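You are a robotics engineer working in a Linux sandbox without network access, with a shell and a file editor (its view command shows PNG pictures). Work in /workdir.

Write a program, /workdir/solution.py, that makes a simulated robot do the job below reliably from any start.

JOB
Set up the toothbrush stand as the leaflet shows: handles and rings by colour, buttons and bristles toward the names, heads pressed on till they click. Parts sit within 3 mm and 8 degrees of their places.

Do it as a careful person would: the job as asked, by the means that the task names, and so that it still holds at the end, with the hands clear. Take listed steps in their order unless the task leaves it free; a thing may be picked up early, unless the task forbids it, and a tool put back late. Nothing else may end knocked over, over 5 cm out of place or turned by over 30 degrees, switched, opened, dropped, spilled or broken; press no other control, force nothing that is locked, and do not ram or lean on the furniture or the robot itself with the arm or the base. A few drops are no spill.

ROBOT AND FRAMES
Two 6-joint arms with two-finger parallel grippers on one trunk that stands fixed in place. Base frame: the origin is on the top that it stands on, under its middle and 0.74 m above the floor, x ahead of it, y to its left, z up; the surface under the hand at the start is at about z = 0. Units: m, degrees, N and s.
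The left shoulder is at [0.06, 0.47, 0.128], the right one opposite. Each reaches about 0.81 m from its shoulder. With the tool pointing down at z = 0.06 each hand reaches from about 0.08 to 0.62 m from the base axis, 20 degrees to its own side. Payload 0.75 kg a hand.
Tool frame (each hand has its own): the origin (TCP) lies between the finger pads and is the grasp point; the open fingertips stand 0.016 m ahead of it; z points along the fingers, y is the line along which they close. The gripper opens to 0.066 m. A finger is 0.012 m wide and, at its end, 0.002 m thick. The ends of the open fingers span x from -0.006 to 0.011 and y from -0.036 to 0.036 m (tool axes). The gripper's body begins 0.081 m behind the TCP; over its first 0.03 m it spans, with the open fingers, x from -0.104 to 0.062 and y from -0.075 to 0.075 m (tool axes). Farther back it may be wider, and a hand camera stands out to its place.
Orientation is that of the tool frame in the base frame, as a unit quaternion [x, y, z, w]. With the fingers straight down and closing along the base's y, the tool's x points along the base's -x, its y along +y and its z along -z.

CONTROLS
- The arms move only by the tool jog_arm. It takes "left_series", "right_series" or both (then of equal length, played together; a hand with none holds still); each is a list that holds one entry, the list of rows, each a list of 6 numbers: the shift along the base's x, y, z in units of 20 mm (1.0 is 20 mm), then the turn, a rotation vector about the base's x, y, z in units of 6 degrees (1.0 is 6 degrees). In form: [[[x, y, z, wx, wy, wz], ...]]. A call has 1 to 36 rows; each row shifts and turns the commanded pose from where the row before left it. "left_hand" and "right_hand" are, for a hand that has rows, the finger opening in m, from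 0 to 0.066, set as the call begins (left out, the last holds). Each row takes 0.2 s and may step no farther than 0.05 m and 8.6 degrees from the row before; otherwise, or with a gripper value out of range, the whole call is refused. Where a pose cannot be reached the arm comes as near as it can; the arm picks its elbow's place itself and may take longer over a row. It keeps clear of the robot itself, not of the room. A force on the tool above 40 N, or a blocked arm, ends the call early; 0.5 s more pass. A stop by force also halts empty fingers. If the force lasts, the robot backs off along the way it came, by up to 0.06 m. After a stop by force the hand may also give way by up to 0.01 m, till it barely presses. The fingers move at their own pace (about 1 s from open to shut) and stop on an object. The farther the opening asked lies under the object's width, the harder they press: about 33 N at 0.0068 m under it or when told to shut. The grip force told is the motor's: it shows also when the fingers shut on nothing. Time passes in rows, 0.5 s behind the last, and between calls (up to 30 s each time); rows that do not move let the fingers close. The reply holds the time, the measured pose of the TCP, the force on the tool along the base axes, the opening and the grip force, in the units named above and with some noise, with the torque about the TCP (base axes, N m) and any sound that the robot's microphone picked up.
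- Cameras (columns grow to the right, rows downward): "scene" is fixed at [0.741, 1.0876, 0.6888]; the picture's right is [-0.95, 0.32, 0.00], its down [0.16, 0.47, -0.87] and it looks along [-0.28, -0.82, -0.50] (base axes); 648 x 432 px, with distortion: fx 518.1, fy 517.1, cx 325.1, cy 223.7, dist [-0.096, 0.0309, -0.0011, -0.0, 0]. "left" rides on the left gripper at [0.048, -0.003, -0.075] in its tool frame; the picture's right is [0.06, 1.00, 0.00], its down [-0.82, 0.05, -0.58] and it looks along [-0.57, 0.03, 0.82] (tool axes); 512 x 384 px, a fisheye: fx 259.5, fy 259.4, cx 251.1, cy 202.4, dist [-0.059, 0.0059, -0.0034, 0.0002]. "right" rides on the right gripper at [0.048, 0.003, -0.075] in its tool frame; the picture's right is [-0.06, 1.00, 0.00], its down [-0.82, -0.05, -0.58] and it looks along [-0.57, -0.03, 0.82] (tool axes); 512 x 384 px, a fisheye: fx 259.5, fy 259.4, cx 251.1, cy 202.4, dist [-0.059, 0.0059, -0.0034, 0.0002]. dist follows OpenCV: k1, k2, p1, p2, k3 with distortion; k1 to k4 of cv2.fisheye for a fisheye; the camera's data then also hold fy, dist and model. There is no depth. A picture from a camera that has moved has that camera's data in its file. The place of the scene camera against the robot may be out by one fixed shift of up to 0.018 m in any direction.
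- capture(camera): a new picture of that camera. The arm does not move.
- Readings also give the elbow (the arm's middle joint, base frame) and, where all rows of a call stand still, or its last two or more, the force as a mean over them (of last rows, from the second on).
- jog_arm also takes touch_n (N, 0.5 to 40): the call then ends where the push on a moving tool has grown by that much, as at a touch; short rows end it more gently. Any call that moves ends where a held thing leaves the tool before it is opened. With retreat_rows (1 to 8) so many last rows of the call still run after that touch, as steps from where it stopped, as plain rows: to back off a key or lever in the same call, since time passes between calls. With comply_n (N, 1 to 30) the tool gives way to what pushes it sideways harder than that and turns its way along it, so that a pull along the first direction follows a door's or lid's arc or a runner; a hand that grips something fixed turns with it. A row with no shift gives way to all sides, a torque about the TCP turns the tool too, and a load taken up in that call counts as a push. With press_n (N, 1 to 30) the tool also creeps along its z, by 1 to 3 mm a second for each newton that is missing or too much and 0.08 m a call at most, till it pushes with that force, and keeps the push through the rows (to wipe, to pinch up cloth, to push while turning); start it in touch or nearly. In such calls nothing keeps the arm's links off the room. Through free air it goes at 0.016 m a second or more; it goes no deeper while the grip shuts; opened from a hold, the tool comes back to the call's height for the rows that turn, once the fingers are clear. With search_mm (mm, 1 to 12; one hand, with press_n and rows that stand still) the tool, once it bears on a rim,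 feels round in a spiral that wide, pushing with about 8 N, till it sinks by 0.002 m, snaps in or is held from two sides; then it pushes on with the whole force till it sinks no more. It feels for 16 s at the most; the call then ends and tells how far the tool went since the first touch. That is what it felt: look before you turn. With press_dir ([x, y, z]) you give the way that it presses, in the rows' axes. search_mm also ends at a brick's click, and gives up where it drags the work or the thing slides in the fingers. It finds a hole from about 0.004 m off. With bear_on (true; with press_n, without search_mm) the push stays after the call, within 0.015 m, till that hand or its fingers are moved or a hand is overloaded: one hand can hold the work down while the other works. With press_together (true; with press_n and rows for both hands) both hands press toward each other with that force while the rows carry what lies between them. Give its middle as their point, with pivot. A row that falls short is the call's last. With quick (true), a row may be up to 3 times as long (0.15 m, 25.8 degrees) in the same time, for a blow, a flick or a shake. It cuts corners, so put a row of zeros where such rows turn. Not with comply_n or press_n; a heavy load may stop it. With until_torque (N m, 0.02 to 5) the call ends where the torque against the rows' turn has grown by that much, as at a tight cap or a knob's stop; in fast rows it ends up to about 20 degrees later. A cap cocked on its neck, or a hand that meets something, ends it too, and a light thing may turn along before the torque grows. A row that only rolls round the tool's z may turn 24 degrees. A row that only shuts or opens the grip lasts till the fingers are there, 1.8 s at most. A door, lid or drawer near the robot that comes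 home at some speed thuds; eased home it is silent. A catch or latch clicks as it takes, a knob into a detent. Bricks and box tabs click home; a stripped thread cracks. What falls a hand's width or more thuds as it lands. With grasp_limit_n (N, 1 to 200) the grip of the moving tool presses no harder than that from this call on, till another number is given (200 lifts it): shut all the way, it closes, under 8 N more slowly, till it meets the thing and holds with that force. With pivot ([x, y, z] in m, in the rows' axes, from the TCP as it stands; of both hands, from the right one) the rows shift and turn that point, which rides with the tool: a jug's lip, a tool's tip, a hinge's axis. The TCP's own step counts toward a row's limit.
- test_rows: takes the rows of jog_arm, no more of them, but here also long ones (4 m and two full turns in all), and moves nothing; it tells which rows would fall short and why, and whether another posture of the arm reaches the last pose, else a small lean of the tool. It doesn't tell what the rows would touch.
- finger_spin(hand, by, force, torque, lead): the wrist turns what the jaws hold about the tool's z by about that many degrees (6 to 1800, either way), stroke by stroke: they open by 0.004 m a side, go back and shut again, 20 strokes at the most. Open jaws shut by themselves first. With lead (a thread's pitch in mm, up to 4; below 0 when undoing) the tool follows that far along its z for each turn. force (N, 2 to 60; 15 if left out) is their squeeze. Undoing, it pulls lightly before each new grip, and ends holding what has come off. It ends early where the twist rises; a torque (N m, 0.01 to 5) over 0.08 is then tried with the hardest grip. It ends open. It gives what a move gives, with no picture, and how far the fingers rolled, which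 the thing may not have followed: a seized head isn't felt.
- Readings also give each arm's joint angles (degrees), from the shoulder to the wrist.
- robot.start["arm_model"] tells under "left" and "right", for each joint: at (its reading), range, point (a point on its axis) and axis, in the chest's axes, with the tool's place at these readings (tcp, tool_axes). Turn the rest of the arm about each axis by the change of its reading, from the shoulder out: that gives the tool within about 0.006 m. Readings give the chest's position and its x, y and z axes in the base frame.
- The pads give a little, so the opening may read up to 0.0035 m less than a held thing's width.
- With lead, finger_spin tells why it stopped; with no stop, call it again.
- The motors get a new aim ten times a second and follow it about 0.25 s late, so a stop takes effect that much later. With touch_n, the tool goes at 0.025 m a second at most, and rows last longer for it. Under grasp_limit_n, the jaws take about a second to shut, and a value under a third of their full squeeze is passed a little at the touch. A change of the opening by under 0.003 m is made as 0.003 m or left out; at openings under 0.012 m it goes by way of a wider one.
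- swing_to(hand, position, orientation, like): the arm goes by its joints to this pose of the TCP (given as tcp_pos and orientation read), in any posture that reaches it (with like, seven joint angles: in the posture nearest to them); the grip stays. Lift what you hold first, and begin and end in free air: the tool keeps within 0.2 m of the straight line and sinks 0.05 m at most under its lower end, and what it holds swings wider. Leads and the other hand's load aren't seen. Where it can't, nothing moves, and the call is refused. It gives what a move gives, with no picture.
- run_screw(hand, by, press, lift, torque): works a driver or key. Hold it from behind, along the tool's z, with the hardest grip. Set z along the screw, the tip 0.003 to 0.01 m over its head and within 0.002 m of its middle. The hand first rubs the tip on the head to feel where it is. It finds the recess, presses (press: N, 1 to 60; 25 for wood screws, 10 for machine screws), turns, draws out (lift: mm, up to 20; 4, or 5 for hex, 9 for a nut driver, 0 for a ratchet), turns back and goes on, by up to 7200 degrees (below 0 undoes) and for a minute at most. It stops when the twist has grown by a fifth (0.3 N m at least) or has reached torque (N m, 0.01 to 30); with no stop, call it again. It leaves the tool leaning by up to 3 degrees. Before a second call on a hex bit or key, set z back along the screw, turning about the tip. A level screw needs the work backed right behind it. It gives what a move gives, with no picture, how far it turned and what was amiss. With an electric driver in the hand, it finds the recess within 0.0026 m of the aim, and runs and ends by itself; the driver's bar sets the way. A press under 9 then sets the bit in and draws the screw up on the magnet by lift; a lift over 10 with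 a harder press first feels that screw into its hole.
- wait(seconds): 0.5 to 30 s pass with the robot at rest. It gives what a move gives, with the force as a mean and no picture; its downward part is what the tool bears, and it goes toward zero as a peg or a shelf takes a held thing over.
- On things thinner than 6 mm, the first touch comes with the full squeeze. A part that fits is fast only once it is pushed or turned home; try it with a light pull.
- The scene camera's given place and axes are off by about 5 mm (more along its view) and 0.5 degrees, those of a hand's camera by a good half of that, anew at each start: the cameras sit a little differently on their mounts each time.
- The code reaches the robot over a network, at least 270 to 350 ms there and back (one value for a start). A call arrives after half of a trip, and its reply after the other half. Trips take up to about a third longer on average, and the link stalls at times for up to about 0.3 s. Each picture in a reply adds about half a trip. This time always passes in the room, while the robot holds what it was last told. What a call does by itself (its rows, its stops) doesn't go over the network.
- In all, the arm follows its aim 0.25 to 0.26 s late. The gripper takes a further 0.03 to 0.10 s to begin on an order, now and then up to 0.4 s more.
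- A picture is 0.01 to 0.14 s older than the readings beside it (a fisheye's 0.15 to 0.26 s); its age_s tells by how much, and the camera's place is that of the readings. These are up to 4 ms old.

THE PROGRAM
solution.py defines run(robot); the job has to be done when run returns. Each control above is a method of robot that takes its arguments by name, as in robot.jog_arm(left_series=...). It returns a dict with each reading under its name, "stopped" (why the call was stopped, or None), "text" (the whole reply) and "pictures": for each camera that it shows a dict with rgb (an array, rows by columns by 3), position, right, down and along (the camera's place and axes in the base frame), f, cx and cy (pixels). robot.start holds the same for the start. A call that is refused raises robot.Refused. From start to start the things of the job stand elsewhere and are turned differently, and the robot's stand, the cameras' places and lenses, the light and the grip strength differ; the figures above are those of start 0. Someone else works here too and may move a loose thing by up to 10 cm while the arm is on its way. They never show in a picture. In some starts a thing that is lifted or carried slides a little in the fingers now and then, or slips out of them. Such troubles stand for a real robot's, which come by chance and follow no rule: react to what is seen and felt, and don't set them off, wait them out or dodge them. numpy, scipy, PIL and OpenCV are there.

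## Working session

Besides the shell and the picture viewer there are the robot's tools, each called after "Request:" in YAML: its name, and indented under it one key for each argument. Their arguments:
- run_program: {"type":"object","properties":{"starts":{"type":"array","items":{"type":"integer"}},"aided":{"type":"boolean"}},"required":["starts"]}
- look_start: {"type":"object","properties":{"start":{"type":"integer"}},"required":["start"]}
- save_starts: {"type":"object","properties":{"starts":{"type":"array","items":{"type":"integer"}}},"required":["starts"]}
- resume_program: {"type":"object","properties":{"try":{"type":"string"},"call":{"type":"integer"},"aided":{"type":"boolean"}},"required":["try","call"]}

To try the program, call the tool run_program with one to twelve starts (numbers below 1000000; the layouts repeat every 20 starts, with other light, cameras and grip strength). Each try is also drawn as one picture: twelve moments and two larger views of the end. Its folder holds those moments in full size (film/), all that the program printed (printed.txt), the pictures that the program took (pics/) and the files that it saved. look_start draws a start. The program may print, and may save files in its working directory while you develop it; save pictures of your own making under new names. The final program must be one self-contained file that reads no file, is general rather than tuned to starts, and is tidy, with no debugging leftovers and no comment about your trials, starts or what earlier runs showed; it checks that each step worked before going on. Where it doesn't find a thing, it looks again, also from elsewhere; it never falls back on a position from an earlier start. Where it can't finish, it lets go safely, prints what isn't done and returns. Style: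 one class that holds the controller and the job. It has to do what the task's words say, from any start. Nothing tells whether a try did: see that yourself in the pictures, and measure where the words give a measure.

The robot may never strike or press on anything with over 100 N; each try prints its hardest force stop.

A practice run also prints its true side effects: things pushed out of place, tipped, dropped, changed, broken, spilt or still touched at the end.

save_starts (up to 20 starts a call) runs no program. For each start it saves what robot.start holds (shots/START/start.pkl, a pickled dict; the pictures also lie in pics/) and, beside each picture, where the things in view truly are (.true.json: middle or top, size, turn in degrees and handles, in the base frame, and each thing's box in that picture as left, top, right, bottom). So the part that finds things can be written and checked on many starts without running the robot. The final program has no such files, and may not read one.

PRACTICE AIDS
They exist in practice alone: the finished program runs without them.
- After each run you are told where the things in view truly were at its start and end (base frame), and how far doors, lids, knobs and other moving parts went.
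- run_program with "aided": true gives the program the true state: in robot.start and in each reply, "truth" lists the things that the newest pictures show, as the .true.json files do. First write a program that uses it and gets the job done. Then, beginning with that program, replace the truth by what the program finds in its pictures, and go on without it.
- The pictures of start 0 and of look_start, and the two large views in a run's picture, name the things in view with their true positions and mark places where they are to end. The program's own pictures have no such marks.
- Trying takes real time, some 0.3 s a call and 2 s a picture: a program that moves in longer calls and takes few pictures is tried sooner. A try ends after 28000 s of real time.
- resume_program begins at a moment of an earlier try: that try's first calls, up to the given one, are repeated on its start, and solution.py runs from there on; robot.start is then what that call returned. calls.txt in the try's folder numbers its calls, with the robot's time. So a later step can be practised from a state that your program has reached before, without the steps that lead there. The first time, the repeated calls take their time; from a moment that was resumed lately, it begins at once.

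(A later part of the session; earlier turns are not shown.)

```bash
cd /workdir && cat src/70_handling.py src/80_job.py; cat dev/trace.py dev/aid.py
```

```text
    # ------------------------------------------------------------ taking and putting

    def pick(self, part, plan):
        """Takes a part as planned, and lifts it unless it only needs turning or pushing where it sits."""
        hand, kind, arm = plan.hand, part.kind, self.arms[plan.hand]
        part.T = plan.T
        grip = (carry(plan.G, PAD) * UP).clip(0, LENGTH[kind])
        planned = shifted(part.T @ plan.G, -carry(part.T, grip))

        def tool_at(height):
            return shifted(planned, carry(part.T, grip) + height * UP)

        self.park(OTHER[hand])
        self.fingers(hand, OPENING[kind])
        high = backward(hand, tool_at(2 * HOVER))
        if self.ease(hand, high) > 0 and self.clearance(hand, high, arm.opening)[0] > 0.012:
            self.go_to_posture(hand, high)
            self.check(hand, part)
        self.travel(hand, tool_at(HOVER))
        self.check(hand, part)
        self.confirm_way(part, hand, tool_at(0))
        self.line(hand, tool_at(0.012))
        self.check(hand, part)
        self.line(hand, tool_at(0.002))
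        self.settle(hand, tool_at(0), tolerance=0.0007)
        stays = plan.final and self.engaged(part) and abs(self.offset(part)[3]) < 30 * DEG
        self.fingers(hand, 0, SQUEEZE[kind])
        self.views = []
        if abs(arm.opening + 0.0015 - plan.width) > 0.004:
            part.fits = 0
            self.loosen(part, 2 * SLIDE_ON_TABLE)
            raise Setback(f'the grip on the {part.name} is amiss')
        if part.base:
            self.loosen(part.base, 0.4 * SLIDE_ON_TABLE)
        self.attach(part, hand, grip)
        if not stays:
            part.clicked = False
            self.line(hand, shifted(self.tool(hand), HOVER * UP), touching=True)
        self.check(hand, part)

    def let_go(self, part, T, spread, base=None):
        """Eases off, opens and lifts the hand; the part is then looked for at T."""
        hand, arm = part.hand, self.arms[part.hand]
        self.line(hand, self.tool(hand), touching=True)
        arm.load, self.views = None, []
        self.relocate(part, T, spread, base)
        part.fits, part.facing = 0, min(part.facing, 2)
        self.fingers(hand, OPENING[part.kind])
        self.line(hand, shifted(self.tool(hand), HOVER * UP), touching=True)
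        self.check(hand)

    def set_down(self, part, target, forced=False):
        """Puts the held part on the table, unless that was only for want of knowing how it is held."""
        hand, unknown = part.hand, not self.is_known(part)

        def tool_at(height):
            return shifted(target, height * UP) @ inverse(part.T)

        self.travel(hand, tool_at(HOVER))
        self.check(hand)
        if unknown and self.is_known(part) and not forced:
            return
        self.confirm_way(part, hand, tool_at(0))
        self.line(hand, tool_at(0.012), part.T[:3, 3])
        self.check(hand)
        self.settle(hand, tool_at(0.004), part.T[:3, 3], 0.002)
        for depth in (0.003, 0.006, 0.009):
            self.line(hand, tool_at(-depth), part.T[:3, 3], step=0.002, touching=True)
            if self.miss(hand, tool_at(-depth), part.T[:3, 3])[2] > 0.0018 and lowest(part.kind, self.where(part)) < 0.001:
                break
        T, falls = self.where(part), tilt_of(target) > DEG
        spread = 0.005 if falls else 0.0015
        self.let_go(part, upright(carry(T, 0.004 * UP) * [1, 1, 0], yaw_of(T)), [spread, spread, 0.0002, 0.002, 0.002, 2 * DEG])

    def confirm_way(self, part, hand, tool):
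        if self.merit(hand, part, tool, 4 * DEG) < 0:
            raise Setback(f'no room to work on the {part.name}')

    def fit_in(self, part, target, final):
        """Brings the held part into its seat and lets it go there; a head is pressed on only if that is final."""
        hand, kind, holder = part.hand, part.kind, part.holder
        spin = upright((0, 0, 0), yaw_of(target) - yaw_of(self.goal(part)))
        loosely = kind == 'head' and not final

        def tool_at(height, aside=np.zeros(3)):
            height = max(height, HEAD_CATCH + 0.002) if loosely else height
            return shifted(self.goal(part) @ spin @ pose(height * UP), aside) @ inverse(part.T)

        if self.engaged(part, 0.008):
            aside = self.aside(part) / 2
            self.line(hand, tool_at(self.offset(part)[1] + 0.001, aside), part.T[:3, 3], touching=True)
        else:
            self.aim_at_seat(part, backward(hand, tool_at(HOVER)))
            self.travel(hand, tool_at(HOVER))
            self.check(hand, holder)
            self.confirm_way(part, hand, tool_at(0))
            self.line(hand, tool_at(ENTRY[kind] + 0.008), part.T[:3, 3])
            aside = self.feel_in(part, tool_at)
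        if not loosely:
            self.press_home(part, tool_at, aside)
        self.loosen(self.stand, 0.4 * SLIDE_ON_TABLE)
        if holder is not self.stand:
            self.loosen(holder, 0.3 * SLIDE_IN_SEAT)
        _, above, _, turned = self.offset(part)
        stuck = min(above, HEAD_CATCH) * (above > 0.003 and kind == 'head' and not part.clicked)
        self.let_go(part, self.goal(part) @ upright(stuck * UP, turned), [0.0003, 0.0003, 0.0012, 0.5 * DEG, 0.5 * DEG, 1.5 * DEG], holder)

    def aside(self, part):
        return (self.where(part) - self.goal(part))[:3, 3] * [1, 1, 0]

    def aim_at_seat(self, part, near):
        """Measures the hole or the shaft from postures close to the one in which the part will go there."""
        holder, views, fitted = part.holder, [], 0
        points = carry(self.goal(part), [[x, y, 0.024] for x, y in ((0, 0), (0.02, 0), (-0.02, 0), (0, 0.02), (0, -0.02))])
        if holder is not self.stand:
            points = carry(holder.T, np.array([[0.07], [0.1], [0.13], [0.146]]) * UP)
        for attempt in range(6):
            view = self.look(part.hand, points, (0.13, 0.22 + 0.03 * attempt), near=near, views=views,
                             skip=self.riders(holder) * (holder is not self.stand))
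            if view:
                views.append(view)
                self.track(view, holder)
                fitted += holder.verdict == FITTED
            if fitted > (holder is not self.stand):
                return
        if not fitted:
            holder.lost = True
            raise Setback(f'the {holder.name} cannot be made out')

    def feel_in(self, part, tool_at):
        """Lowers the part lightly at the likeliest place of its seat till it sinks in; tells where that was."""
        hand, entry, play = part.hand, ENTRY[part.kind], PLAY[part.kind]
        guesses = np.c_[self.random.normal(0, 1, (500, 2)) * self.random.choice([0.0008, 0.002], (500, 1)), np.zeros(500)]
        catches = np.exp(-0.5 * np.square(guesses[:, None] - guesses).sum(-1) / (play ** 2 + 0.0004 ** 2))
        belief, aside = np.ones(len(guesses)), np.zeros(3)
        for _ in range(12):
            self.check_hold(part)
            self.settle(hand, tool_at(entry + 0.003, aside), part.T[:3, 3], 0.0003 + 0.3 * play)
            self.line(hand, tool_at(entry - 0.005, aside), part.T[:3, 3], step=0.002, touching=True)
            tried = self.aside(part)
            if self.offset(part)[1] < entry - 0.002 and self.push_down(part, tool_at, tried) < 0.002:
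                return tried
            if self.engaged(part, 0.008):
                self.check_hold(part)
                if self.engaged(part, 0.008):
                    return tried / 2
            belief *= 1 - 0.85 * np.exp(-0.5 * np.square(guesses - tried).sum(1) / play ** 2)
            aside = guesses[(catches @ belief).argmax()]
            self.line(hand, shifted(self.tool(hand), (entry + 0.005 - self.offset(part)[1]) * UP), part.T[:3, 3], touching=True)
        raise Setback(f'the {part.name} does not go in')

    def check_hold(self, part):
        """Looks whether a part that has touched something still sits in the fingers as it did."""
        self.check(part.hand, part.holder)
        if not self.is_seen(part):
            raise Setback(f'the {part.name} has moved in the fingers')

    def push_down(self, part, tool_at, aside, force=0):
        """Lowers a part that has entered its seat as far as it slides; tells how high over the seat it stays."""
        above = self.offset(part)[1]
        for _ in range(6):
            self.line(part.hand, tool_at(max(above - 0.007, -0.002), aside), part.T[:3, 3], step=0.002, force=force, touching=True)
            before, above = above, self.offset(part)[1]
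            if above < 0.0003 or above > before - 0.0012:
                break
        return above

    def press_home(self, part, tool_at, aside):
        """Presses harder and harder till the part is on its seat; a head, till it clicks."""
        for force in range(0, PRESS[part.kind] + 1, 4):
            if part.clicked if part.kind == 'head' else self.offset(part)[1] < 0.0015:
                return
            self.push_down(part, tool_at, aside, force + 8 * (part.kind == 'head'))

    def recover(self):
        """After a setback: notes what has dropped, opens empty hands and lifts them off the work."""
        for hand, arm in self.arms.items():
            part = arm.load
            if self.has_dropped(hand):
                self.relocate(part, pose(self.where(part)[:3, 3] * [1, 1, 0]), np.zeros(6), None)
                part.lost, arm.load, self.views = True, None, []
            if not arm.load and self.reading[hand + '_finger_force'] > 3:
                self.fingers(hand, arm.opening + 0.02)
            if self.clearance(hand, self.true_joints(hand), arm.opening, self.load_of(hand))[0] < 0.01 and not (
                    arm.load and self.engaged(part, 0.008)):
                self.rise(hand, self.tool(hand)[2, 3] + 0.03)

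    # ------------------------------------------------------------ the job

    @staticmethod
    def is_seen(part):
        return part.fits > 0 and part.missed < 3

    def is_known(self, part):
        return self.is_seen(part) and (part.facing > 1 or part.kind not in FACED)

    def in_place(self, part):
        if part.lost or part.hand or part.holder.lost or not self.is_known(part):
            return False
        aside, above, lean, turned = self.offset(part)
        return (aside < 0.0025 and above < 0.0025 and lean < 5 * DEG and abs(turned) < 5 * DEG
                and (part.clicked or part.kind != 'head'))

    def is_due(self, part):
        """Whether all is in place that has to be there before this part."""
        if part.holder is self.stand:
            return True
        return self.in_place(part.holder) and (part.kind == 'ring' or self.in_place(self.rings[self.handles.index(part.holder)]))

    def persist(self, step, *arguments, tries=4):
        """Repeats a step after setbacks; tells whether it came to its end."""
        troubled = False
        for _ in range(tries):
            try:
                if troubled:
                    self.recover()
                step(*arguments)
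                return True
            except (Setback, ValueError) as setback:
                self.note(setback)
                troubled = True
                self.setbacks += 1
        return False

    def note(self, setback):
        print('Setback:', setback)

    def bring(self, part):
        """Works on a part till it is seen in its place."""
        for _ in range(6):
            self.locate()
            if part.lost or part.holder.lost:
                return
            whim = min(0.15 * self.setbacks, 1)
            if not part.hand:
                self.study(part)
                if self.in_place(part):
                    return
                self.pick(part, self.plan(part, whim))
            plan = self.plan(part, whim)
            if plan.seated:
                self.fit_in(part, plan.target, plan.final)
            else:
                self.set_down(part, plan.target)

    def put_aside(self, part):
        """Frees the hand of a part that could not be brought to its place."""
        if part.hand and self.engaged(part, 0.008):
            self.let_go(part, self.where(part), SLIDE_IN_SEAT, part.holder)
        elif part.hand:
            self.set_down(part, self.plan(part, 1, to_goal=False).target, forced=True)

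    def inspect(self, handle):
        """Looks anew at the button of a handle in its place, since later work may have turned it."""
        self.locate()
        if self.in_place(handle):
            handle.facing = 2
            self.loosen(handle, SLIDE_IN_SEAT * [0.3, 0.3, 0.1, 0.3, 0.3, 2])
            self.study(handle)

    def steps(self):
        """The parts, step by step as the leaflet lists them; within a step the far places come first."""
        worker = SHOULDER[self.hands_for(self.stand.T[:3, 3])[0]]
        handles = sorted(self.handles, key=lambda handle: -np.linalg.norm(self.goal(handle)[:3, 3] - worker))
        for head, handle in zip(self.heads, handles):
            head.holder, head.seat = handle, HEAD_SEAT * UP
        return [handles, [self.rings[self.handles.index(handle)] for handle in handles], self.heads, [self.cup]]

    def assemble(self, steps):
        for step in steps:
            if step is self.heads:
                self.persist(self.pair_heads, steps[0])
            for part in step * 2:
                if self.is_due(part) and not self.in_place(part):
                    self.setbacks = 0
                    self.given_up = [thing for thing in self.given_up if thing is not part]
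                    self.persist(self.bring, part, tries=10)
                    self.persist(self.put_aside, part, tries=6)
                    if part.hand:
                        return

    def do_job(self):
        if not self.persist(self.survey):
            print('Nothing is done: the stand cannot be found.')
            return
        for hand in HANDS:
            self.persist(self.calibrate, hand)
        steps = self.steps()
        self.assemble(steps)
        for handle in self.handles:
            self.persist(self.inspect, handle)
        self.assemble(steps)
        for hand in HANDS:
            self.persist(self.park, hand)
        for part in sum(steps, []):
            if not self.in_place(part):
                print('Not done:', part.name, '' if part.holder is self.stand else 'on the ' + part.holder.name)


def run(robot):
    ToothbrushJob(robot).do_job()


# ---- dev: tracing of the whole job
import functools, traceback, os, copy
def _truth_for(job, thing):
    L = [t for t in job.robot.last_truth if kind_of(t) == thing.kind and (thing.kind not in ('handle', 'ring') or t['name'].startswith(thing.hue))]
    c = carry(job.where(thing), [0, 0, LENGTH.get(thing.kind, 0) / 2])
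    return min(L, key=lambda t: np.linalg.norm(np.array(t['centre']) - c), default=None), c
def _err(job, thing):
    t, c = _truth_for(job, thing); T = job.where(thing)
    if not t: return ''
    if thing.kind == 'head': c = carry(T, [0, -.0025, .04])
    if thing.kind in SLABS: c = carry(T, [0, 0, SLABS[thing.kind][2] / 2])
    if thing.kind == 'handle': c = carry(T, [0, 0, .074])
    if thing.kind == 'leaflet': c = c + .133 * UP
    s = 'e%s' % ((c - t['centre']) * 1e3).round().astype(int).tolist()
    if thing.kind in FACED + ('stand',): s += 'y%.0f' % (wrap(yaw_of(T) - t['yaw'] * DEG) / DEG)
    if t['tilt'] > 1 or tilt_of(T) > 2 * DEG: s += 't%.0f/%d' % (tilt_of(T) / DEG, t['tilt'])
    return s.replace(' ', '')
def _short(job, t): return (t.hue[0] if t.kind in ('handle', 'ring') else '') + t.kind[:4] + (str(job.heads.index(t)) if t.kind == 'head' else '') + '*' * bool(t.hand)
def _arg(job, a):
    if isinstance(a, str): return a
    if isinstance(a, Record) and hasattr(a, 'kind'): return _short(job, a)
    return ''
def _wrap(name, after=None):
    inner = getattr(ToothbrushJob, name)
    def f(job, *a, **k):
        if not after: LOG('%d [%ds] %s' % (len(job.robot.log), time.time() - _T0, name), *[_arg(job, x) for x in a])
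        r = inner(job, *a, **k)
        if after: after(job, r, *a, **k)
        return r
    setattr(ToothbrushJob, name, f)
_T0 = time.time(); _N = [0]
for _n in ('survey', 'calibrate', 'bring', 'study', 'pick', 'let_go', 'set_down', 'fit_in', 'feel_in', 'press_home', 'recover', 'put_aside'): _wrap(_n)
def _plan(job, p, part, *a, **k):
    LOG('   plan', _short(job, part), p.hand, 'final' if p.final else 'perch' if p.seated else 'relay %s' % p.target[:2, 3].round(3), 'pitch', round(np.arccos(np.clip(-p.G[2, 2], -1, 1)) / DEG * (-1 if p.G[2, 0] > 0 else 1)), 'w', p.width, 'worth %.2f' % p.worth)
_wrap('plan', _plan)
_wrap('find', lambda job, r, t, views: LOG('   find', _short(job, t), r, len(views), 'score %.2f' % job._score, t.T[:3, 3].round(3), _err(job, t) if r else ''))
_wrap('search', lambda job, r, *a: setattr(job, '_score', r[1]))
def _facing(job, r, view, t, miss, spread): job._faces.append('%s:%+.0f~%.1f%s' % (_short(job, t), miss / DEG, spread / DEG, '' if r else '!'))
_wrap('take_facing', _facing)
_wrap('face_head', lambda job, r, views, h: LOG('   face_head %.2f' % r, _err(job, h)))
def _snap(job, camera):
    _N[0] += 1; os.makedirs('states', exist_ok=True)
    arms = {h: Record(**{k: v for k, v in vars(a).items() if k != 'view'}) for h, a in job.arms.items()}
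    S = {k: v for k, v in vars(job).items() if k not in ('robot', 'views', 'arms', 'reading')}; S['arms'] = arms; S['reading'] = {k: v for k, v in job.reading.items() if k != 'pictures'}
    pic = dict(job.robot.picture); pic['rgb'] = cv2.imencode('.png', np.asarray(pic['rgb']))[1]
    pickle.dump(dict(state=S, cam=camera, picture=pic, truth=job.robot.last_truth, call=len(job.robot.log)), open('states/%03d.pkl' % _N[0], 'wb'))
_wrap('capture', lambda job, v, camera: _snap(job, camera))
_track = ToothbrushJob.track
def _tracked(job, view, *wanted):
    job._faces = []
    for t in job.things: t.report = ()
    try: _track(job, view, *wanted)
    finally:
        out = []
        for t in job.things:
            if t.verdict != HIDDEN or t in wanted or t.hand:
                main = t in wanted or t.hand or t.kind == 'stand' or t.verdict == GONE
                rep = ','.join('%.2f' % x if i < 3 else '%d' % x for i, x in enumerate(t.report))
                out.append('%s:%s' % (_short(job, t), t.verdict[0].upper()) + ('(%s)%s' % (rep, _err(job, t)) if main else ''))
        LOG('   #%d %s' % (_N[0], view.name[0]), *out, *job._faces)
ToothbrushJob.track = _tracked
def _line(job, r, hand, T, point=PAD, step=0, force=0, touching=False, **k):
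    part = job.arms[hand].load
    if touching and part and job.offset(part)[0] < .01:
        o = job.offset(part); LOG('      %d touch F%d aside %s above %.1f lean %.1f yaw %.1f miss %s' % (len(job.robot.log), force, (job.aside(part)[:2] * 1e3).round(1), o[1] * 1e3, o[2] / DEG, o[3] / DEG, (job.miss(hand, T, point) * 1e3).round(1)), job.reading[hand + '_ft_force'], job.reading[hand + '_gripper_width'])
_wrap('line', _line)
_wrap('fingers', lambda job, r, hand, w, *a: w == 0 and LOG('   shut', job.arms[hand].opening, job.reading[hand + '_finger_force']))
_study = ToothbrushJob.study
def _studied(job, part):
    _study(job, part); LOG('   in_place', _short(job, part), job.in_place(part), (np.array(job.offset(part)) * [1e3, 1e3, 57.3, 57.3]).round(1), part.facing, _err(job, part))
ToothbrushJob.study = _studied
class Abort(BaseException): pass
_SB = []
def _note(job, e):
    LOG('SETBACK', len(job.robot.log), e); _SB.append(str(e)[:40])
    if not isinstance(e, Setback): LOG(traceback.format_exc()); _SB.append('EXC')
    if len(_SB) > MAX_SETBACKS: raise Abort
ToothbrushJob.note = _note
MAX_SETBACKS = 12
def run(robot):
    robot = Tap(robot); job = ToothbrushJob(robot); job._faces = []
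    try: job.do_job()
    except Abort: print('aborted')
    except Exception:
        LOG(traceback.format_exc()); print(traceback.format_exc()[-300:])
    LOG('END', len(robot.log), _N[0], '%ds' % (time.time() - _T0)); print(len(robot.log), _N[0], '%ds' % (time.time() - _T0), _SB[:6])
    pickle.dump(robot.log, open('log.pkl', 'wb'))


# ================= development only =================
import pickle, sys, time
np.set_printoptions(precision=4, suppress=True, linewidth=170)
class Tap:
    def __init__(s, robot):
        s.r = robot; s.start = robot.start; s.Refused = robot.Refused; s.log = []; s.truth = {}; s.note(robot.start); s.tag = ''
        if len(s.start.get('pictures') or {}) < 3:
            s.start = dict(robot.wait(seconds=.5)); s.start['pictures'] = {}; s.start['truth'] = []
            for c in ('scene', 'left', 'right'):
                r = robot.capture(camera=c); s.start['pictures'][c] = r['pictures'][c]
                s.start['truth'] += [t for t in r.get('truth', []) if not any(o['name'] == t['name'] and o['centre'] == t['centre'] for o in s.start['truth'])]
    def note(s, r):
        s.last_truth = r.get('truth', [])
    def __getattr__(s, name):
        def f(**kw):
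            r = getattr(s.r, name)(**kw); s.log.append((name, kw, {k: v for k, v in r.items() if k != 'pictures'}, s.tag))
            if 'truth' in r: s.note(r)
            if name == 'capture': s.picture = r['pictures'][kw['camera']]
            if name == 'jog_arm':
                extra = [l for l in r['text'].split('\n') if not l.startswith(('clock', 'left_', 'right_', 'chest', 'left joints allow', 'right joints allow', 'stops so far', 'hardest press'))]
                if extra: LOG('   TEXT', len(s.log), extra)
            return r
        return f
_logf = open('trace.txt', 'w')
def LOG(*a):
    print(*a, file=_logf, flush=True)
KIND = {'stand': 'stand', 'handle block': 'block', 'peg board': 'board', 'leaflet': 'leaflet', 'brush handle': 'handle', 'marker ring': 'ring', 'brush head': 'head', 'rinse cup': 'cup'}
def kind_of(t):
    return next((v for k, v in KIND.items() if t['name'].endswith(k)), None)
def from_truth(job, truth):
    for t in truth:
        k = kind_of(t)
        if not k: continue
        c = np.array(t['centre']); c[2] = t['foot_top_z'][0]; T = upright(c, t['yaw'] * DEG)
        if k == 'head': T = T @ pose([0, 0.0025, 0])
        job.reset(job.new_thing(k, t['name'].split()[0] if k in ('handle', 'ring') else None), T, [.0005, .0005, .0001, .001, .001, .006])
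    kinds = [t.kind for t in job.things]
    if 'block' not in kinds:
        H = [t for t in job.things if t.kind == 'handle']; P = np.array([t.T[:3, 3] for t in H]); d = np.linalg.svd(P - P.mean(0))[2][0]
        job.reset(job.new_thing('block'), upright(P.mean(0) * [1, 1, 0], np.arctan2(d[1], d[0]) + np.pi / 2), [.002] * 6)
    if 'board' not in kinds:
        H = [t for t in job.things if t.kind == 'head']; P = np.array([t.T[:3, 3] for t in H])
        job.reset(job.new_thing('board'), upright(P.mean(0) * [1, 1, 0], yaw_of(H[0].T)) @ pose([-0.028, 0, 0]), [.002] * 6)
def tr(job, name, near=None):
    L = [t for t in job.robot.last_truth if name in t['name']]
    if near is not None: L = sorted(L, key=lambda t: np.linalg.norm(np.array(t['centre']) - near))[:1]
    return [(t['centre'], t['yaw'], t['tilt'], t['foot_top_z']) for t in L]
MM = np.array([1e3, 1e3, 1e3, 57.3, 57.3, 57.3])
```

```bash
cd /workdir && ls runs | tail; sed -n 20,135p runs/022_start69/trace.txt | cut -c1-230
```

```text
018_start28
018_start30
019_start22
019_start28
020_start60
020_start68
021_start0
021_start8
022_start69
022_start88
   find bloc True 7 score 0.75 [ 0.367 -0.42   0.   ] 
   find cup True 7 score 0.85 [0.255 0.261 0.   ] e[6,-3,-1]
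   find thand True 7 score 0.83 [ 0.336 -0.419  0.006] e[0,2,0]y-125
   find bhand True 7 score 0.78 [ 0.455 -0.419  0.006] e[-1,0,0]y-62
   find phand True 7 score 0.81 [ 0.275 -0.419  0.006] e[-1,2,0]y-23
   find yhand True 7 score 0.69 [ 0.394 -0.416  0.006] e[-2,4,0]y133
   find tring True 7 score 0.64 [0.475 0.142 0.012] e[-1,-5,0]
   find bring True 7 score 0.79 [0.138 0.119 0.   ] e[2,0,0]
   find pring True 7 score 0.89 [0.546 0.132 0.012] e[2,-2,0]
   find yring True 7 score 0.95 [0.366 0.157 0.012] e[3,-1,0]
   find head0 True 7 score 0.80 [0.341 0.189 0.012] e[3,-2,0]y11
   find head1 True 7 score 0.78 [0.521 0.193 0.012] e[3,-3,0]y12
   find head2 True 7 score 0.75 [0.461 0.193 0.012] e[2,-1,0]y18
   find head3 True 7 score 0.74 [0.399 0.192 0.012] e[1,0,0]y4
24 [70s] calibrate left
   #10 l stan:F(0.63,0.94,0.98,256,16)e[0,-2,0]y0
   #11 l stan:F(0.94,0.98,0.98,352,7)e[0,-2,0]y0
   #12 l stan:F(0.76,1.00,1.00,328,4)e[0,-3,0]y0
   #13 l stan:F(0.74,0.99,0.99,335,2)e[0,-3,0]y0 bloc:F
33 [101s] calibrate right
   #14 r stan:F(0.87,1.00,1.00,321,6)e[0,-2,0]y0
   #15 r stan:F(0.70,0.94,0.98,288,13)e[0,-2,0]y0 boar:F
   #16 r stan:F(0.76,0.96,0.98,285,4)e[0,-2,0]y-0 boar:F
   #17 r stan:F(0.77,0.99,0.99,309,15)e[0,-2,0]y-0
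43 [140s] bring yhand
43 [140s] study yhand
   #18 r bloc:T thand:F bhand:F yhand:F(0.73,1.00,0.82,123,19)e[-3,0,0]y134
   #19 r bloc:F thand:F bhand:F phand:F yhand:F(0.73,1.00,0.82,128,11)e[-2,-1,1]y3 yhand:-131~5.7 thand:+131~6.6 phand:+17~5.2
   #20 r bloc:T bhand:F yhand:F(0.44,1.00,1.00,81,4)e[-2,-1,1]y-0 yhand:-4~1.7 bhand:+62~2.8
   in_place yhand False [378.8  -3.7   0.2 -15.5] 2 e[-2,-1,1]y-0
   plan yhand right final pitch 15 w 0.028 worth 1.15
49 [154s] pick yhand 
   #21 r stan:F(0.71,1.00,1.00,156,1)e[1,-2,0]y-0 bloc:T thand:T bhand:F yhand:F(0.73,0.81,0.92,122,8)e[-2,-1,1]y-0
   #22 r stan:F(0.44,1.00,1.00,87,1)e[1,-2,0]y-0 thand:F bhand:F yhand:F(0.73,0.87,0.88,132,3)e[-2,-1,1]y-0
   #23 r thand:F bhand:F yhand:F(0.71,0.87,0.90,142,0)e[-2,-1,1]y-0 yhand:+116~6.1!
   shut 0.0262 32.9
   #24 r stan:F(0.38,1.00,1.00,82,0)e[0,-2,0]y-0 thand:F yhand*:F(0.81,0.86,0.91,147,3)e[-2,-1,1]y-1
   plan yhand* right relay [ 0.3  -0.61] pitch 13 w None worth 0.70
65 [181s] set_down yhand* 
   #25 r yhand*:F(0.81,0.57,0.94,153,2)e[-4,0,2]y-0
   #26 r yhand*:F(0.81,0.56,0.96,155,1)e[-4,0,1]y-0
73 [203s] let_go yhand*  
   #27 r yhand:F
77 [209s] study yhand
   #28 r bloc:T yhand:F(0.64,0.79,0.79,77,12)e[-4,0,0]y-0 yhand:+0~2.0
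   in_place yhand False [ 574.1  -10.4    0.1 -159.1] 2 e[-4,0,0]y-0
   plan yhand right final pitch 15 w 0.028 worth 1.50
79 [217s] pick yhand 
   #29 r yhand:F(1.00,0.62,0.96,157,1)e[-4,0,0]y-0
   #30 r yhand:F(1.00,0.63,0.94,168,1)e[-5,0,0]y-0
   #31 r yhand:F(0.97,0.62,0.92,180,2)e[-5,-1,0]y-0 yhand:+101~6.1!
   shut 0.0255 33.0
   #32 r yhand*:F(0.81,0.83,0.95,156,5)e[-4,1,1]y0
   plan yhand* right relay [ 0.43 -0.65] pitch 16 w None worth 0.70
95 [242s] set_down yhand* 
   #33 r yhand*:F(0.81,0.55,0.95,157,1)e[-4,-2,1]y-0
   #34 r yhand*:F(0.80,0.61,0.95,156,0)e[-4,-1,2]y-1
103 [261s] let_go yhand*  
   #35 r yhand:F
107 [267s] study yhand
   #36 r yhand:F(0.65,0.58,0.95,94,18)e[-4,-2,0]y-1 yhand:-2~1.6
   in_place yhand False [611.  -10.3   0.1 -51.1] 2 e[-4,-2,0]y-1
   plan yhand right final pitch 15 w 0.028 worth 1.50
110 [276s] pick yhand 
   #37 r yhand:F(1.00,0.58,0.94,152,0)e[-4,-2,0]y-1
   #38 r yhand:F(1.00,0.61,0.87,157,3)e[-4,-2,0]y-1
   #39 r yhand:F(0.97,0.63,0.92,180,6)e[-4,-2,0]y-1
   shut 0.0259 33.6
   #40 r yhand*:F(0.79,0.58,0.95,157,9)e[-5,-1,1]y-1
   plan yhand* right final pitch 14 w None worth 1.10
126 [301s] fit_in yhand*  
   #41 r stan:F(0.90,0.98,0.99,319,5)e[1,-2,0]y-0 boar:F yhand*:T(0.80,0.98,0.69,114,-1)e[2,-1,2]y4t4/4 yhand*:-136~6.3!
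   #42 r stan:F(0.84,0.99,1.00,322,2)e[1,-2,0]y-0 boar:F yhand*:T(0.78,1.00,0.57,94,-1)e[1,-2,2]y4 yring:F
132 [319s] feel_in yhand* 
   #43 r stan:F(0.84,0.99,1.00,333,1)e[1,-2,0]y-0 boar:F yhand*:T(0.75,0.99,0.68,113,-1)e[2,-1,1]y3 yring:F
      137 touch F0 aside [0.8 0.9] above 18.9 lean 1.2 yaw -0.5 miss [0.9 0.9 3.9] [-0.1, 0.2, 2.7] 0.0255
      138 touch F0 aside [-0.5 -0.7] above 23.1 lean 1.3 yaw -0.4 miss [-1.4 -1.6 -1.9] [3.3, 3.2, -4.5] 0.0255
   #44 r stan:F(0.81,0.99,0.98,332,0)e[1,-2,0]y-0 boar:F yhand*:T(0.81,1.00,0.54,81,-1)e[2,-1,2]y3t1/2 yring:F
      144 touch F0 aside [0.3 0.3] above 14.7 lean 0.9 yaw -0.3 miss [ 0.4  0.4 -0.3] [3.4, 6.1, 1.3] 0.0255
      145 touch F0 aside [-0.3  0.1] above 7.6 lean 1.4 yaw -0.2 miss [-0.6 -0.2 -0.1] [-5.1, -8.7, -3.9] 0.0255
      146 touch F0 aside [0.6 1.4] above 3.6 lean 1.4 yaw 0.5 miss [0.3 1.2 2.9] [-1.1, -1.0, 1.9] 0.0255
      147 touch F0 aside [0.5 1.2] above 2.4 lean 1.6 yaw 0.6 miss [0.2 1.  4.4] [-2.0, -3.4, 2.5] 0.0255
   #45 r stan:F(0.80,0.99,1.00,335,0)e[1,-2,0]y-0 boar:F yhand*:T(0.55,0.96,0.56,70,-1)e[2,-2,2]y3t2/2 yring:F head0:T head3:F
148 [342s] press_home yhand*  
      149 touch F0 aside [0.7 1.3] above 2.4 lean 1.7 yaw 0.6 miss [0.6 1.2 4.4] [-6.8, -10.3, 2.6] 0.0255
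      150 touch F4 aside [0.6 1.4] above 2.4 lean 1.7 yaw 0.2 miss [0.5 1.2 4.3] [-1.0, -1.7, 5.7] 0.0255
      151 touch F8 aside [0.8 1.4] above 2.3 lean 1.6 yaw -0.2 miss [0.6 1.2 4.3] [-2.3, -2.3, 8.1] 0.0255
151 [348s] let_go yhand*   stan
      152 touch F0 aside [0.7 1.4] above 2.3 lean 1.6 yaw -0.1 miss [-0.1  0.1  0. ] [1.0, 0.6, 0.9] 0.0255
   #46 r stan:F(0.82,0.99,1.00,297,0)e[1,-2,0]y-0 boar:F yhand:F yring:F
155 [353s] study yhand
   #47 r stan:F(0.73,1.00,1.00,279,3)e[1,-1,0]y-0 boar:F yhand:F(0.53,1.00,0.75,83,6)e[2,-1,-1]y3 yring:F
   #48 l stan:F(0.73,0.98,0.98,313,4)e[1,-2,0]y0 bloc:F yhand:F(0.43,1.00,0.71,94,7)e[2,-1,0]y2 yhand:-1~2.0
   #49 l stan:F(0.69,0.97,0.98,287,2)e[1,-2,0]y0 leaf:T bloc:F yhand:F(0.55,1.00,0.79,121,1)e[2,-1,0]y2 yhand:-1~1.9
   in_place yhand True [ 0.2  0.   0.2 -0.8] 3 e[2,-1,0]y2
162 [369s] put_aside yhand
162 [369s] bring phand
162 [369s] study phand
   #50 r thand:F phand:F(0.46,1.00,0.90,95,1)e[-1,0,0]y-3 phand:+4~2.1 thand:-6~2.5
   in_place phand False [363.3  -3.8   0.1 -40. ] 2 e[-1,0,0]y-3
   plan phand right final pitch 15 w 0.028 worth 1.50
165 [379s] pick phand 
   #51 r stan:T(0.23,1.00,1.00,50,-1)e[1,-2,0]y0 leaf:T bloc:F thand:F phand:F(0.73,0.87,0.90,121,6)e[-2,0,0]y-3
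   #52 r stan:T(0.21,1.00,1.00,50,-1)e[1,-2,0]y0 leaf:T bloc:F thand:F phand:F(0.73,0.88,0.91,133,4)e[-2,0,0]y-3
   #53 r stan:F(0.22,1.00,0.98,52,10)e[1,-2,0]y0 bloc:F phand:F(0.70,0.89,0.91,144,5)e[-2,0,0]y-3
   shut 0.0266 32.6
   #54 r leaf:T bloc:F phand*:F(0.78,1.00,0.91,151,1)e[-2,1,0]y-2
   plan phand* right final pitch 15 w None worth 1.10
178 [401s] fit_in phand*  
   #55 r stan:F(0.50,0.99,1.00,155,3)e[1,-2,0]y0 leaf:T phand*:F(0.79,0.94,0.81,134,7)e[1,-1,0]y-5t19/19
   #56 r stan:F(0.42,0.97,0.99,163,2)e[1,-2,0]y0 phand*:F(0.81,0.78,0.90,147,13)e[1,-1,1]y-13 yhand:F
185 [431s] feel_in phand* 
   #57 r stan:F(0.40,0.98,0.98,161,0)e[1,-2,0]y0 phand*:F(0.79,0.76,0.88,146,4)e[1,-1,0]y-13
      191 touch F0 aside [0.9 0.2] above 17.3 lean 1.5 yaw -0.6 miss [0.9 0.2 2.3] [2.7, 2.3, 1.0] 0.0259
      192 touch F0 aside [-0.1 -0.3] above 8.6 lean 2.3 yaw -0.2 miss [-1.  -0.6 -1.7] [-5.9, -6.6, -2.3] 0.0259
      193 touch F0 aside [1.1 0.4] above 0.8 lean 0.4 yaw -0.1 miss [ 0.2  0.2 -0.8] [8.0, 8.1, -0.1] 0.0262
```

```bash
cd /workdir && grep -n "SETBACK\|plan \|in_place\|find \|TEXT" runs/022_start69/trace.txt | sed -n 18,200p | cut -c1-200
```

```text
19:   find boar True 7 score 0.92 [0.429 0.163 0.   ] e[0,-2,-8]
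20:   find bloc True 7 score 0.75 [ 0.367 -0.42   0.   ] 
21:   find cup True 7 score 0.85 [0.255 0.261 0.   ] e[6,-3,-1]
22:   find thand True 7 score 0.83 [ 0.336 -0.419  0.006] e[0,2,0]y-125
23:   find bhand True 7 score 0.78 [ 0.455 -0.419  0.006] e[-1,0,0]y-62
24:   find phand True 7 score 0.81 [ 0.275 -0.419  0.006] e[-1,2,0]y-23
25:   find yhand True 7 score 0.69 [ 0.394 -0.416  0.006] e[-2,4,0]y133
26:   find tring True 7 score 0.64 [0.475 0.142 0.012] e[-1,-5,0]
27:   find bring True 7 score 0.79 [0.138 0.119 0.   ] e[2,0,0]
28:   find pring True 7 score 0.89 [0.546 0.132 0.012] e[2,-2,0]
29:   find yring True 7 score 0.95 [0.366 0.157 0.012] e[3,-1,0]
30:   find head0 True 7 score 0.80 [0.341 0.189 0.012] e[3,-2,0]y11
31:   find head1 True 7 score 0.78 [0.521 0.193 0.012] e[3,-3,0]y12
32:   find head2 True 7 score 0.75 [0.461 0.193 0.012] e[2,-1,0]y18
33:   find head3 True 7 score 0.74 [0.399 0.192 0.012] e[1,0,0]y4
49:   in_place yhand False [378.8  -3.7   0.2 -15.5] 2 e[-2,-1,1]y-0
50:   plan yhand right final pitch 15 w 0.028 worth 1.15
57:   plan yhand* right relay [ 0.3  -0.61] pitch 13 w None worth 0.70
65:   in_place yhand False [ 574.1  -10.4    0.1 -159.1] 2 e[-4,0,0]y-0
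66:   plan yhand right final pitch 15 w 0.028 worth 1.50
73:   plan yhand* right relay [ 0.43 -0.65] pitch 16 w None worth 0.70
81:   in_place yhand False [611.  -10.3   0.1 -51.1] 2 e[-4,-2,0]y-1
82:   plan yhand right final pitch 15 w 0.028 worth 1.50
89:   plan yhand* right final pitch 14 w None worth 1.10
114:   in_place yhand True [ 0.2  0.   0.2 -0.8] 3 e[2,-1,0]y2
119:   in_place phand False [363.3  -3.8   0.1 -40. ] 2 e[-1,0,0]y-3
120:   plan phand right final pitch 15 w 0.028 worth 1.50
127:   plan phand* right final pitch 15 w None worth 1.10
148:   in_place phand False [ 0.4  0.2  0.2 12. ] 2 e[1,-2,0]y-1
149:   plan phand right final pitch 15 w 0.028 worth 1.50
156:   plan phand* right final pitch 14 w None worth 1.10
166:   in_place phand True [0.4 0.4 0.2 1. ] 3 e[2,-2,0]y-0
171:   in_place bhand False [285.5  -3.6   0.1 -23.8] 2 e[-2,-1,1]y-2
172:   plan bhand right final pitch 15 w 0.028 worth 1.50
179:   plan bhand* right final pitch 14 w None worth 1.10
196:   in_place bhand True [ 0.7 -0.2  0.3  0.4] 3 e[1,-2,0]y-1
200:   in_place thand False [279.9  -3.7   0.2 -45.5] 2 e[-2,0,1]y-1
201:   plan thand right final pitch 15 w 0.028 worth 1.50
208:   plan thand* right final pitch 15 w None worth 1.10
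225:   in_place thand True [ 0.3 -1.   0.3  0.4] 3 e[0,-2,-1]y-1
231:   find yring True 2 score 0.96 [0.367 0.155 0.012] e[4,-3,0]
233:   in_place yring False [ 199.5 -115.8    0.5   -0. ] 0 e[3,-2,-1]
234:   plan yring left final pitch 30 w 0.018 worth 1.37
241:   plan yring* left final pitch 32 w None worth 1.10
256:   in_place yring True [ 0.  0.  0. -0.] 0 e[1,-1,0]
262:   find pring True 2 score 0.96 [0.547 0.13  0.012] e[3,-4,0]
263:   in_place pring False [ 252.8 -115.7    1.    -0. ] 0 e[2,-3,-1]
264:   plan pring left final pitch 40 w 0.018 worth 1.32
271:   plan pring* left final pitch 40 w None worth 1.10
289:   in_place pring True [0. 0. 0. 0.] 0 e[2,-2,0]
295:   find bring True 2 score 0.94 [0.136 0.119 0.   ] e[0,0,0]
296:   in_place bring False [ 402.3 -127.4    1.    -0. ] 0 e[1,-1,0]
297:   plan bring left final pitch 50 w 0.018 worth 0.45
304:   plan bring* left final pitch 52 w None worth 0.78
322:SETBACK 442 something is not where it was
325:   find bring False 1 score 0.24 [ 0.449 -0.134  0.128] 
326:   find bring False 2 score 0.13 [ 0.449 -0.134  0.128] 
327:   find bring True 3 score 0.49 [ 0.437 -0.129  0.03 ] e[-3,-21,-4]t0/90
331:   find bring True 2 score 0.88 [ 0.437 -0.114  0.039] e[1,-8,1]t90/90
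335:   in_place bring False [ 28.1 -89.8  89.3  -0. ] 0 e[1,-2,0]t89/90
336:SETBACK 460 no way to handle the blue ring
342:   find bring True 2 score 0.89 [ 0.436 -0.11   0.039] e[0,-3,1]t90/90
343:   in_place bring False [ 28.5 -90.8  89.6  -0. ] 0 e[1,-2,-1]t90/90
344:SETBACK 466 no way to handle the blue ring
350:   find bring True 2 score 0.93 [ 0.446 -0.109  0.03 ] e[6,-1,-4]t0/90
354:   find bring True 5 score 0.81 [ 0.437 -0.111  0.039] e[1,-3,1]t90/90
355:   in_place bring False [ 28.  -90.3  89.3  -0. ] 0 e[0,-3,0]t89/90
356:SETBACK 479 no way to handle the blue ring
362:   find bring True 2 score 0.88 [ 0.444 -0.111  0.039] e[0,-3,1]t90/90
363:   in_place bring False [ 25.  -90.   90.3   0. ] 0 e[1,-2,0]t90/90
364:SETBACK 485 no way to handle the blue ring
370:   find bring True 2 score 0.88 [ 0.445 -0.112  0.039] e[1,-4,1]t90/90
372:   in_place bring False [ 24.9 -90.3  91.2   0. ] 0 e[1,-2,0]t91/90
373:SETBACK 492 no way to handle the blue ring
379:   find bring True 2 score 0.89 [ 0.436 -0.11   0.039] e[0,-2,1]t90/90
382:   in_place bring False [ 28.1 -89.9  90.8  -0. ] 0 e[1,-2,0]t91/90
383:SETBACK 504 no way to handle the blue ring
389:   find bring True 2 score 0.89 [ 0.444 -0.111  0.039] e[1,-2,1]t90/90
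390:   in_place bring False [ 24.3 -90.5  90.8   0. ] 0 e[2,-2,0]t91/90
391:SETBACK 509 no way to handle the blue ring
397:   find bring True 2 score 0.92 [ 0.445 -0.108  0.03 ] e[5,0,-4]t0/90
408:SETBACK 540 something is not where it was
411:   find stan True 1 score 0.77 [ 0.433 -0.107  0.   ] e[21,-33,0]y0
415:   find bring True 2 score 0.90 [ 0.447 -0.108  0.03 ] e[7,0,-4]t0/90
419:   find bring True 5 score 0.92 [ 0.445 -0.112  0.039] e[1,-3,1]t90/90
420:   in_place bring False [ 24.9 -89.1  91.1   0. ] 0 e[1,-3,0]t90/90
421:SETBACK 553 no way to handle the blue ring
427:   find tring True 2 score 0.96 [0.478 0.145 0.012] e[2,-2,0]
428:   in_place tring False [ 327.7 -114.3    0.6   -0. ] 0 e[2,-3,0]
429:   plan tring left relay [ 0.32 -0.08] pitch 20 w 0.018 worth 0.49
436:   plan tring* left relay [-0.02  0.14] pitch 21 w None worth 0.42
445:   find tring True 2 score 0.96 [-0.022  0.136  0.   ] e[1,-1,0]
446:   in_place tring False [ 594.6 -128.9    0.6    0. ] 0 e[2,0,0]
447:   plan tring right final pitch 50 w 0.018 worth 1.11
449:SETBACK 589 no free way for the right arm
455:   find tring True 2 score 0.96 [-0.022  0.137  0.   ] e[1,0,0]
456:   in_place tring False [ 594.5 -128.7    0.4    0. ] 0 e[2,0,0]
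457:   plan tring right final pitch 50 w 0.018 worth 1.11
459:SETBACK 598 no free way for the right arm
465:   find tring True 2 score 0.96 [-0.022  0.136  0.   ] e[1,-1,0]
466:   in_place tring False [ 594.5 -128.9    0.8    0. ] 0 e[2,-1,0]
467:   plan tring right final pitch -40 w 0.018 worth 1.11
469:SETBACK 607 no free way for the right arm
```

```bash
cd /workdir && sed -n '194,215p;288,302p;532,562p' runs/022_start88/trace.txt | cut -c1-250
```

```text
260 [547s] study tring
   #70 r boar:F tring:F(1.00,1.00,0.67,68,10)e[-2,0,0] pring:F yring:G(1.00,0.00)e[65,-43,0] head0:F head1:F head2:T
   #71 r leaf:T boar:F yhand:F tring:F(1.00,1.00,0.71,56,6)e[-2,0,0] pring:F yring:G(1.00,0.00)e[65,-43,0] head0:F head1:F yhand:+0~3.0
   find tring True 2 score 0.96 [ 0.063 -0.123  0.   ] e[-3,0,0]
   in_place tring False [ 254.8 -129.7    0.3    0. ] 0 e[-2,0,0]
   plan tring left final pitch 10 w 0.018 worth 1.47
265 [565s] pick tring 
   #72 l boar:T tring:F(1.00,1.00,0.74,51,6)e[-2,0,0] pring:F yring:G(0.95,0.00)e[65,-43,0]
SETBACK 271 something is not where it was
271 [583s] recover
271 [583s] bring tring
   find yring True 1 score 0.83 [-0.014 -0.123  0.009] e[1,1,5]t90/0
271 [584s] study tring
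   #73 r stan:F(0.21,1.00,1.00,100,0)e[-2,0,0]y-1 boar:F tring:F(1.00,1.00,0.80,84,3)e[-2,1,0] bring:F pring:F
   #74 r leaf:T phand:F yhand:F tring:F(1.00,1.00,0.77,69,2)e[-2,1,-1] pring:F yring:T yhand:-2~3.7 phand:-3~5.1
   find tring True 2 score 0.96 [ 0.065 -0.123  0.   ] e[-1,0,0]
   in_place tring False [ 254.7 -129.7    0.4    0. ] 0 e[-2,1,0]
   plan tring left final pitch 10 w 0.018 worth 1.58
278 [605s] pick tring 
   #75 l boar:T tring:F(1.00,1.00,0.72,63,6)e[-2,1,0]
   #76 l tring:F(1.00,1.00,0.81,89,3)e[-2,0,0]
   shut 0.0165 26.4
376 [832s] study pring
   #105 r stan:F(0.45,1.00,0.98,126,1)e[-2,-1,0]y-1 bloc:T thand:F bhand:F phand:H(0.00,0.00)e[-1,0,0]y-1 yhand:F tring:F bring:F pring:H()e[-1,-1,0]
   #106 r bloc:F thand:F bhand:F phand:F(0.46,1.00,0.86,95,7)e[-1,-1,0]y-1 yhand:F tring:F pring:F(1.00,0.32)e[-1,-2,0]
   in_place pring True [0. 0. 0. 0.] 0 e[-1,-2,0]
380 [840s] put_aside pring
380 [840s] bring yring
380 [840s] study yring
   #107 r yring:T(0.78,0.85,0.42,34,-1)e[1,1,5]t90/0
SETBACK 382 no free way for the right arm
382 [850s] recover
382 [850s] bring yring
382 [850s] study yring
   #108 r yring:T(1.00,0.99,0.36,28,-1)e[1,1,5]t90/0
   #109 r yring:T(1.00,1.00,0.32,24,-1)e[1,1,5]t90/0
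   find yring True 2 score 0.96 [-0.02 -0.12  0.  ] e[-3,1,0]
      692 touch F0 aside [2.6 1.7] above 18.5 lean 0.8 yaw 0.0 miss [2.7 1.8 3.5] [0.3, -3.2, 5.0] 0.0507
      693 touch F0 aside [2.5 0.9] above 24.7 lean 0.3 yaw 0.0 miss [-0.1 -0.8 -0.3] [0.6, 1.5, -3.7] 0.0507
   #194 r stan:H(0.00,0.00)e[-2,-1,0]y-1 leaf:T boar:F cup*:G(0.77,1.00,0.31,52,-1)e[1,2,0]t0/8
      699 touch F0 aside [2.8 2.3] above 17.7 lean 0.8 yaw 0.0 miss [2.9 2.4 2.7] [-0.1, -3.6, 3.9] 0.0507
      700 touch F0 aside [7.7 5. ] above 15.5 lean 0.7 yaw 0.0 miss [4.9 2.7 4.8] [0.6, -5.0, 6.5] 0.0507
      702 touch F0 aside [7.5 4.5] above 23.4 lean 0.2 yaw 0.0 miss [-0.8 -1.2 -1.6] [-0.8, 1.2, -3.8] 0.0504
   #195 r stan:H(0.00,0.00)e[-2,-1,0]y-1 leaf:T boar:F cup*:G(0.77,1.00,0.36,68,-1)e[3,4,-1]t0/19
      708 touch F0 aside [1.1 0.7] above 18.1 lean 1.7 yaw 0.0 miss [1.2 0.8 3.1] [0.7, -4.7, 4.6] 0.0504
      709 touch F0 aside [ 1.1 -0.5] above 24.7 lean 1.2 yaw 0.0 miss [ 0.  -1.2 -0.3] [0.5, 3.8, -1.7] 0.0504
   #196 r stan:H(0.00,0.00)e[-2,-1,0]y-1 leaf:T boar:F cup*:G(0.79,1.00,0.61,100,-1)e[3,4,0]t1/20
SETBACK 710 the cup has moved in the fingers
710 [1601s] recover
711 [1602s] bring cup*
   plan cup* right relay [ 0.45 -0.53] pitch 14 w None worth 0.70
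711 [1606s] set_down cup* 
   #197 r cup*:G(0.82,1.00,0.66,107,-1)e[3,-1,-2]t1/19
   #198 r cup*:G(0.78,1.00,0.49,85,-1)e[3,-2,-3]t1/19
723 [1641s] let_go cup*  
   #199 r cup:G(1.00,0.19)e[31,9,-1]
727 [1646s] study cup
   #200 r cup:G(0.76,0.95,0.41,31,-1)e[31,9,-1]
SETBACK 729 something is not where it was
729 [1648s] recover
729 [1648s] bring cup
   find cup True 1 score 0.90 [ 0.422 -0.538  0.   ] e[-4,2,-1]
729 [1648s] study cup
   #201 r cup:F(1.00,1.00,0.97,182,0)e[-3,-3,0]
   #202 r cup:F(0.85,0.90,0.88,156,0)e[-3,-3,0]
   in_place cup False [472.2 -10.5   0.2  -0. ] 0 e[-3,-3,0]
   plan cup right final pitch 15 w 0.051 worth 1.77
733 [1656s] pick cup 
```

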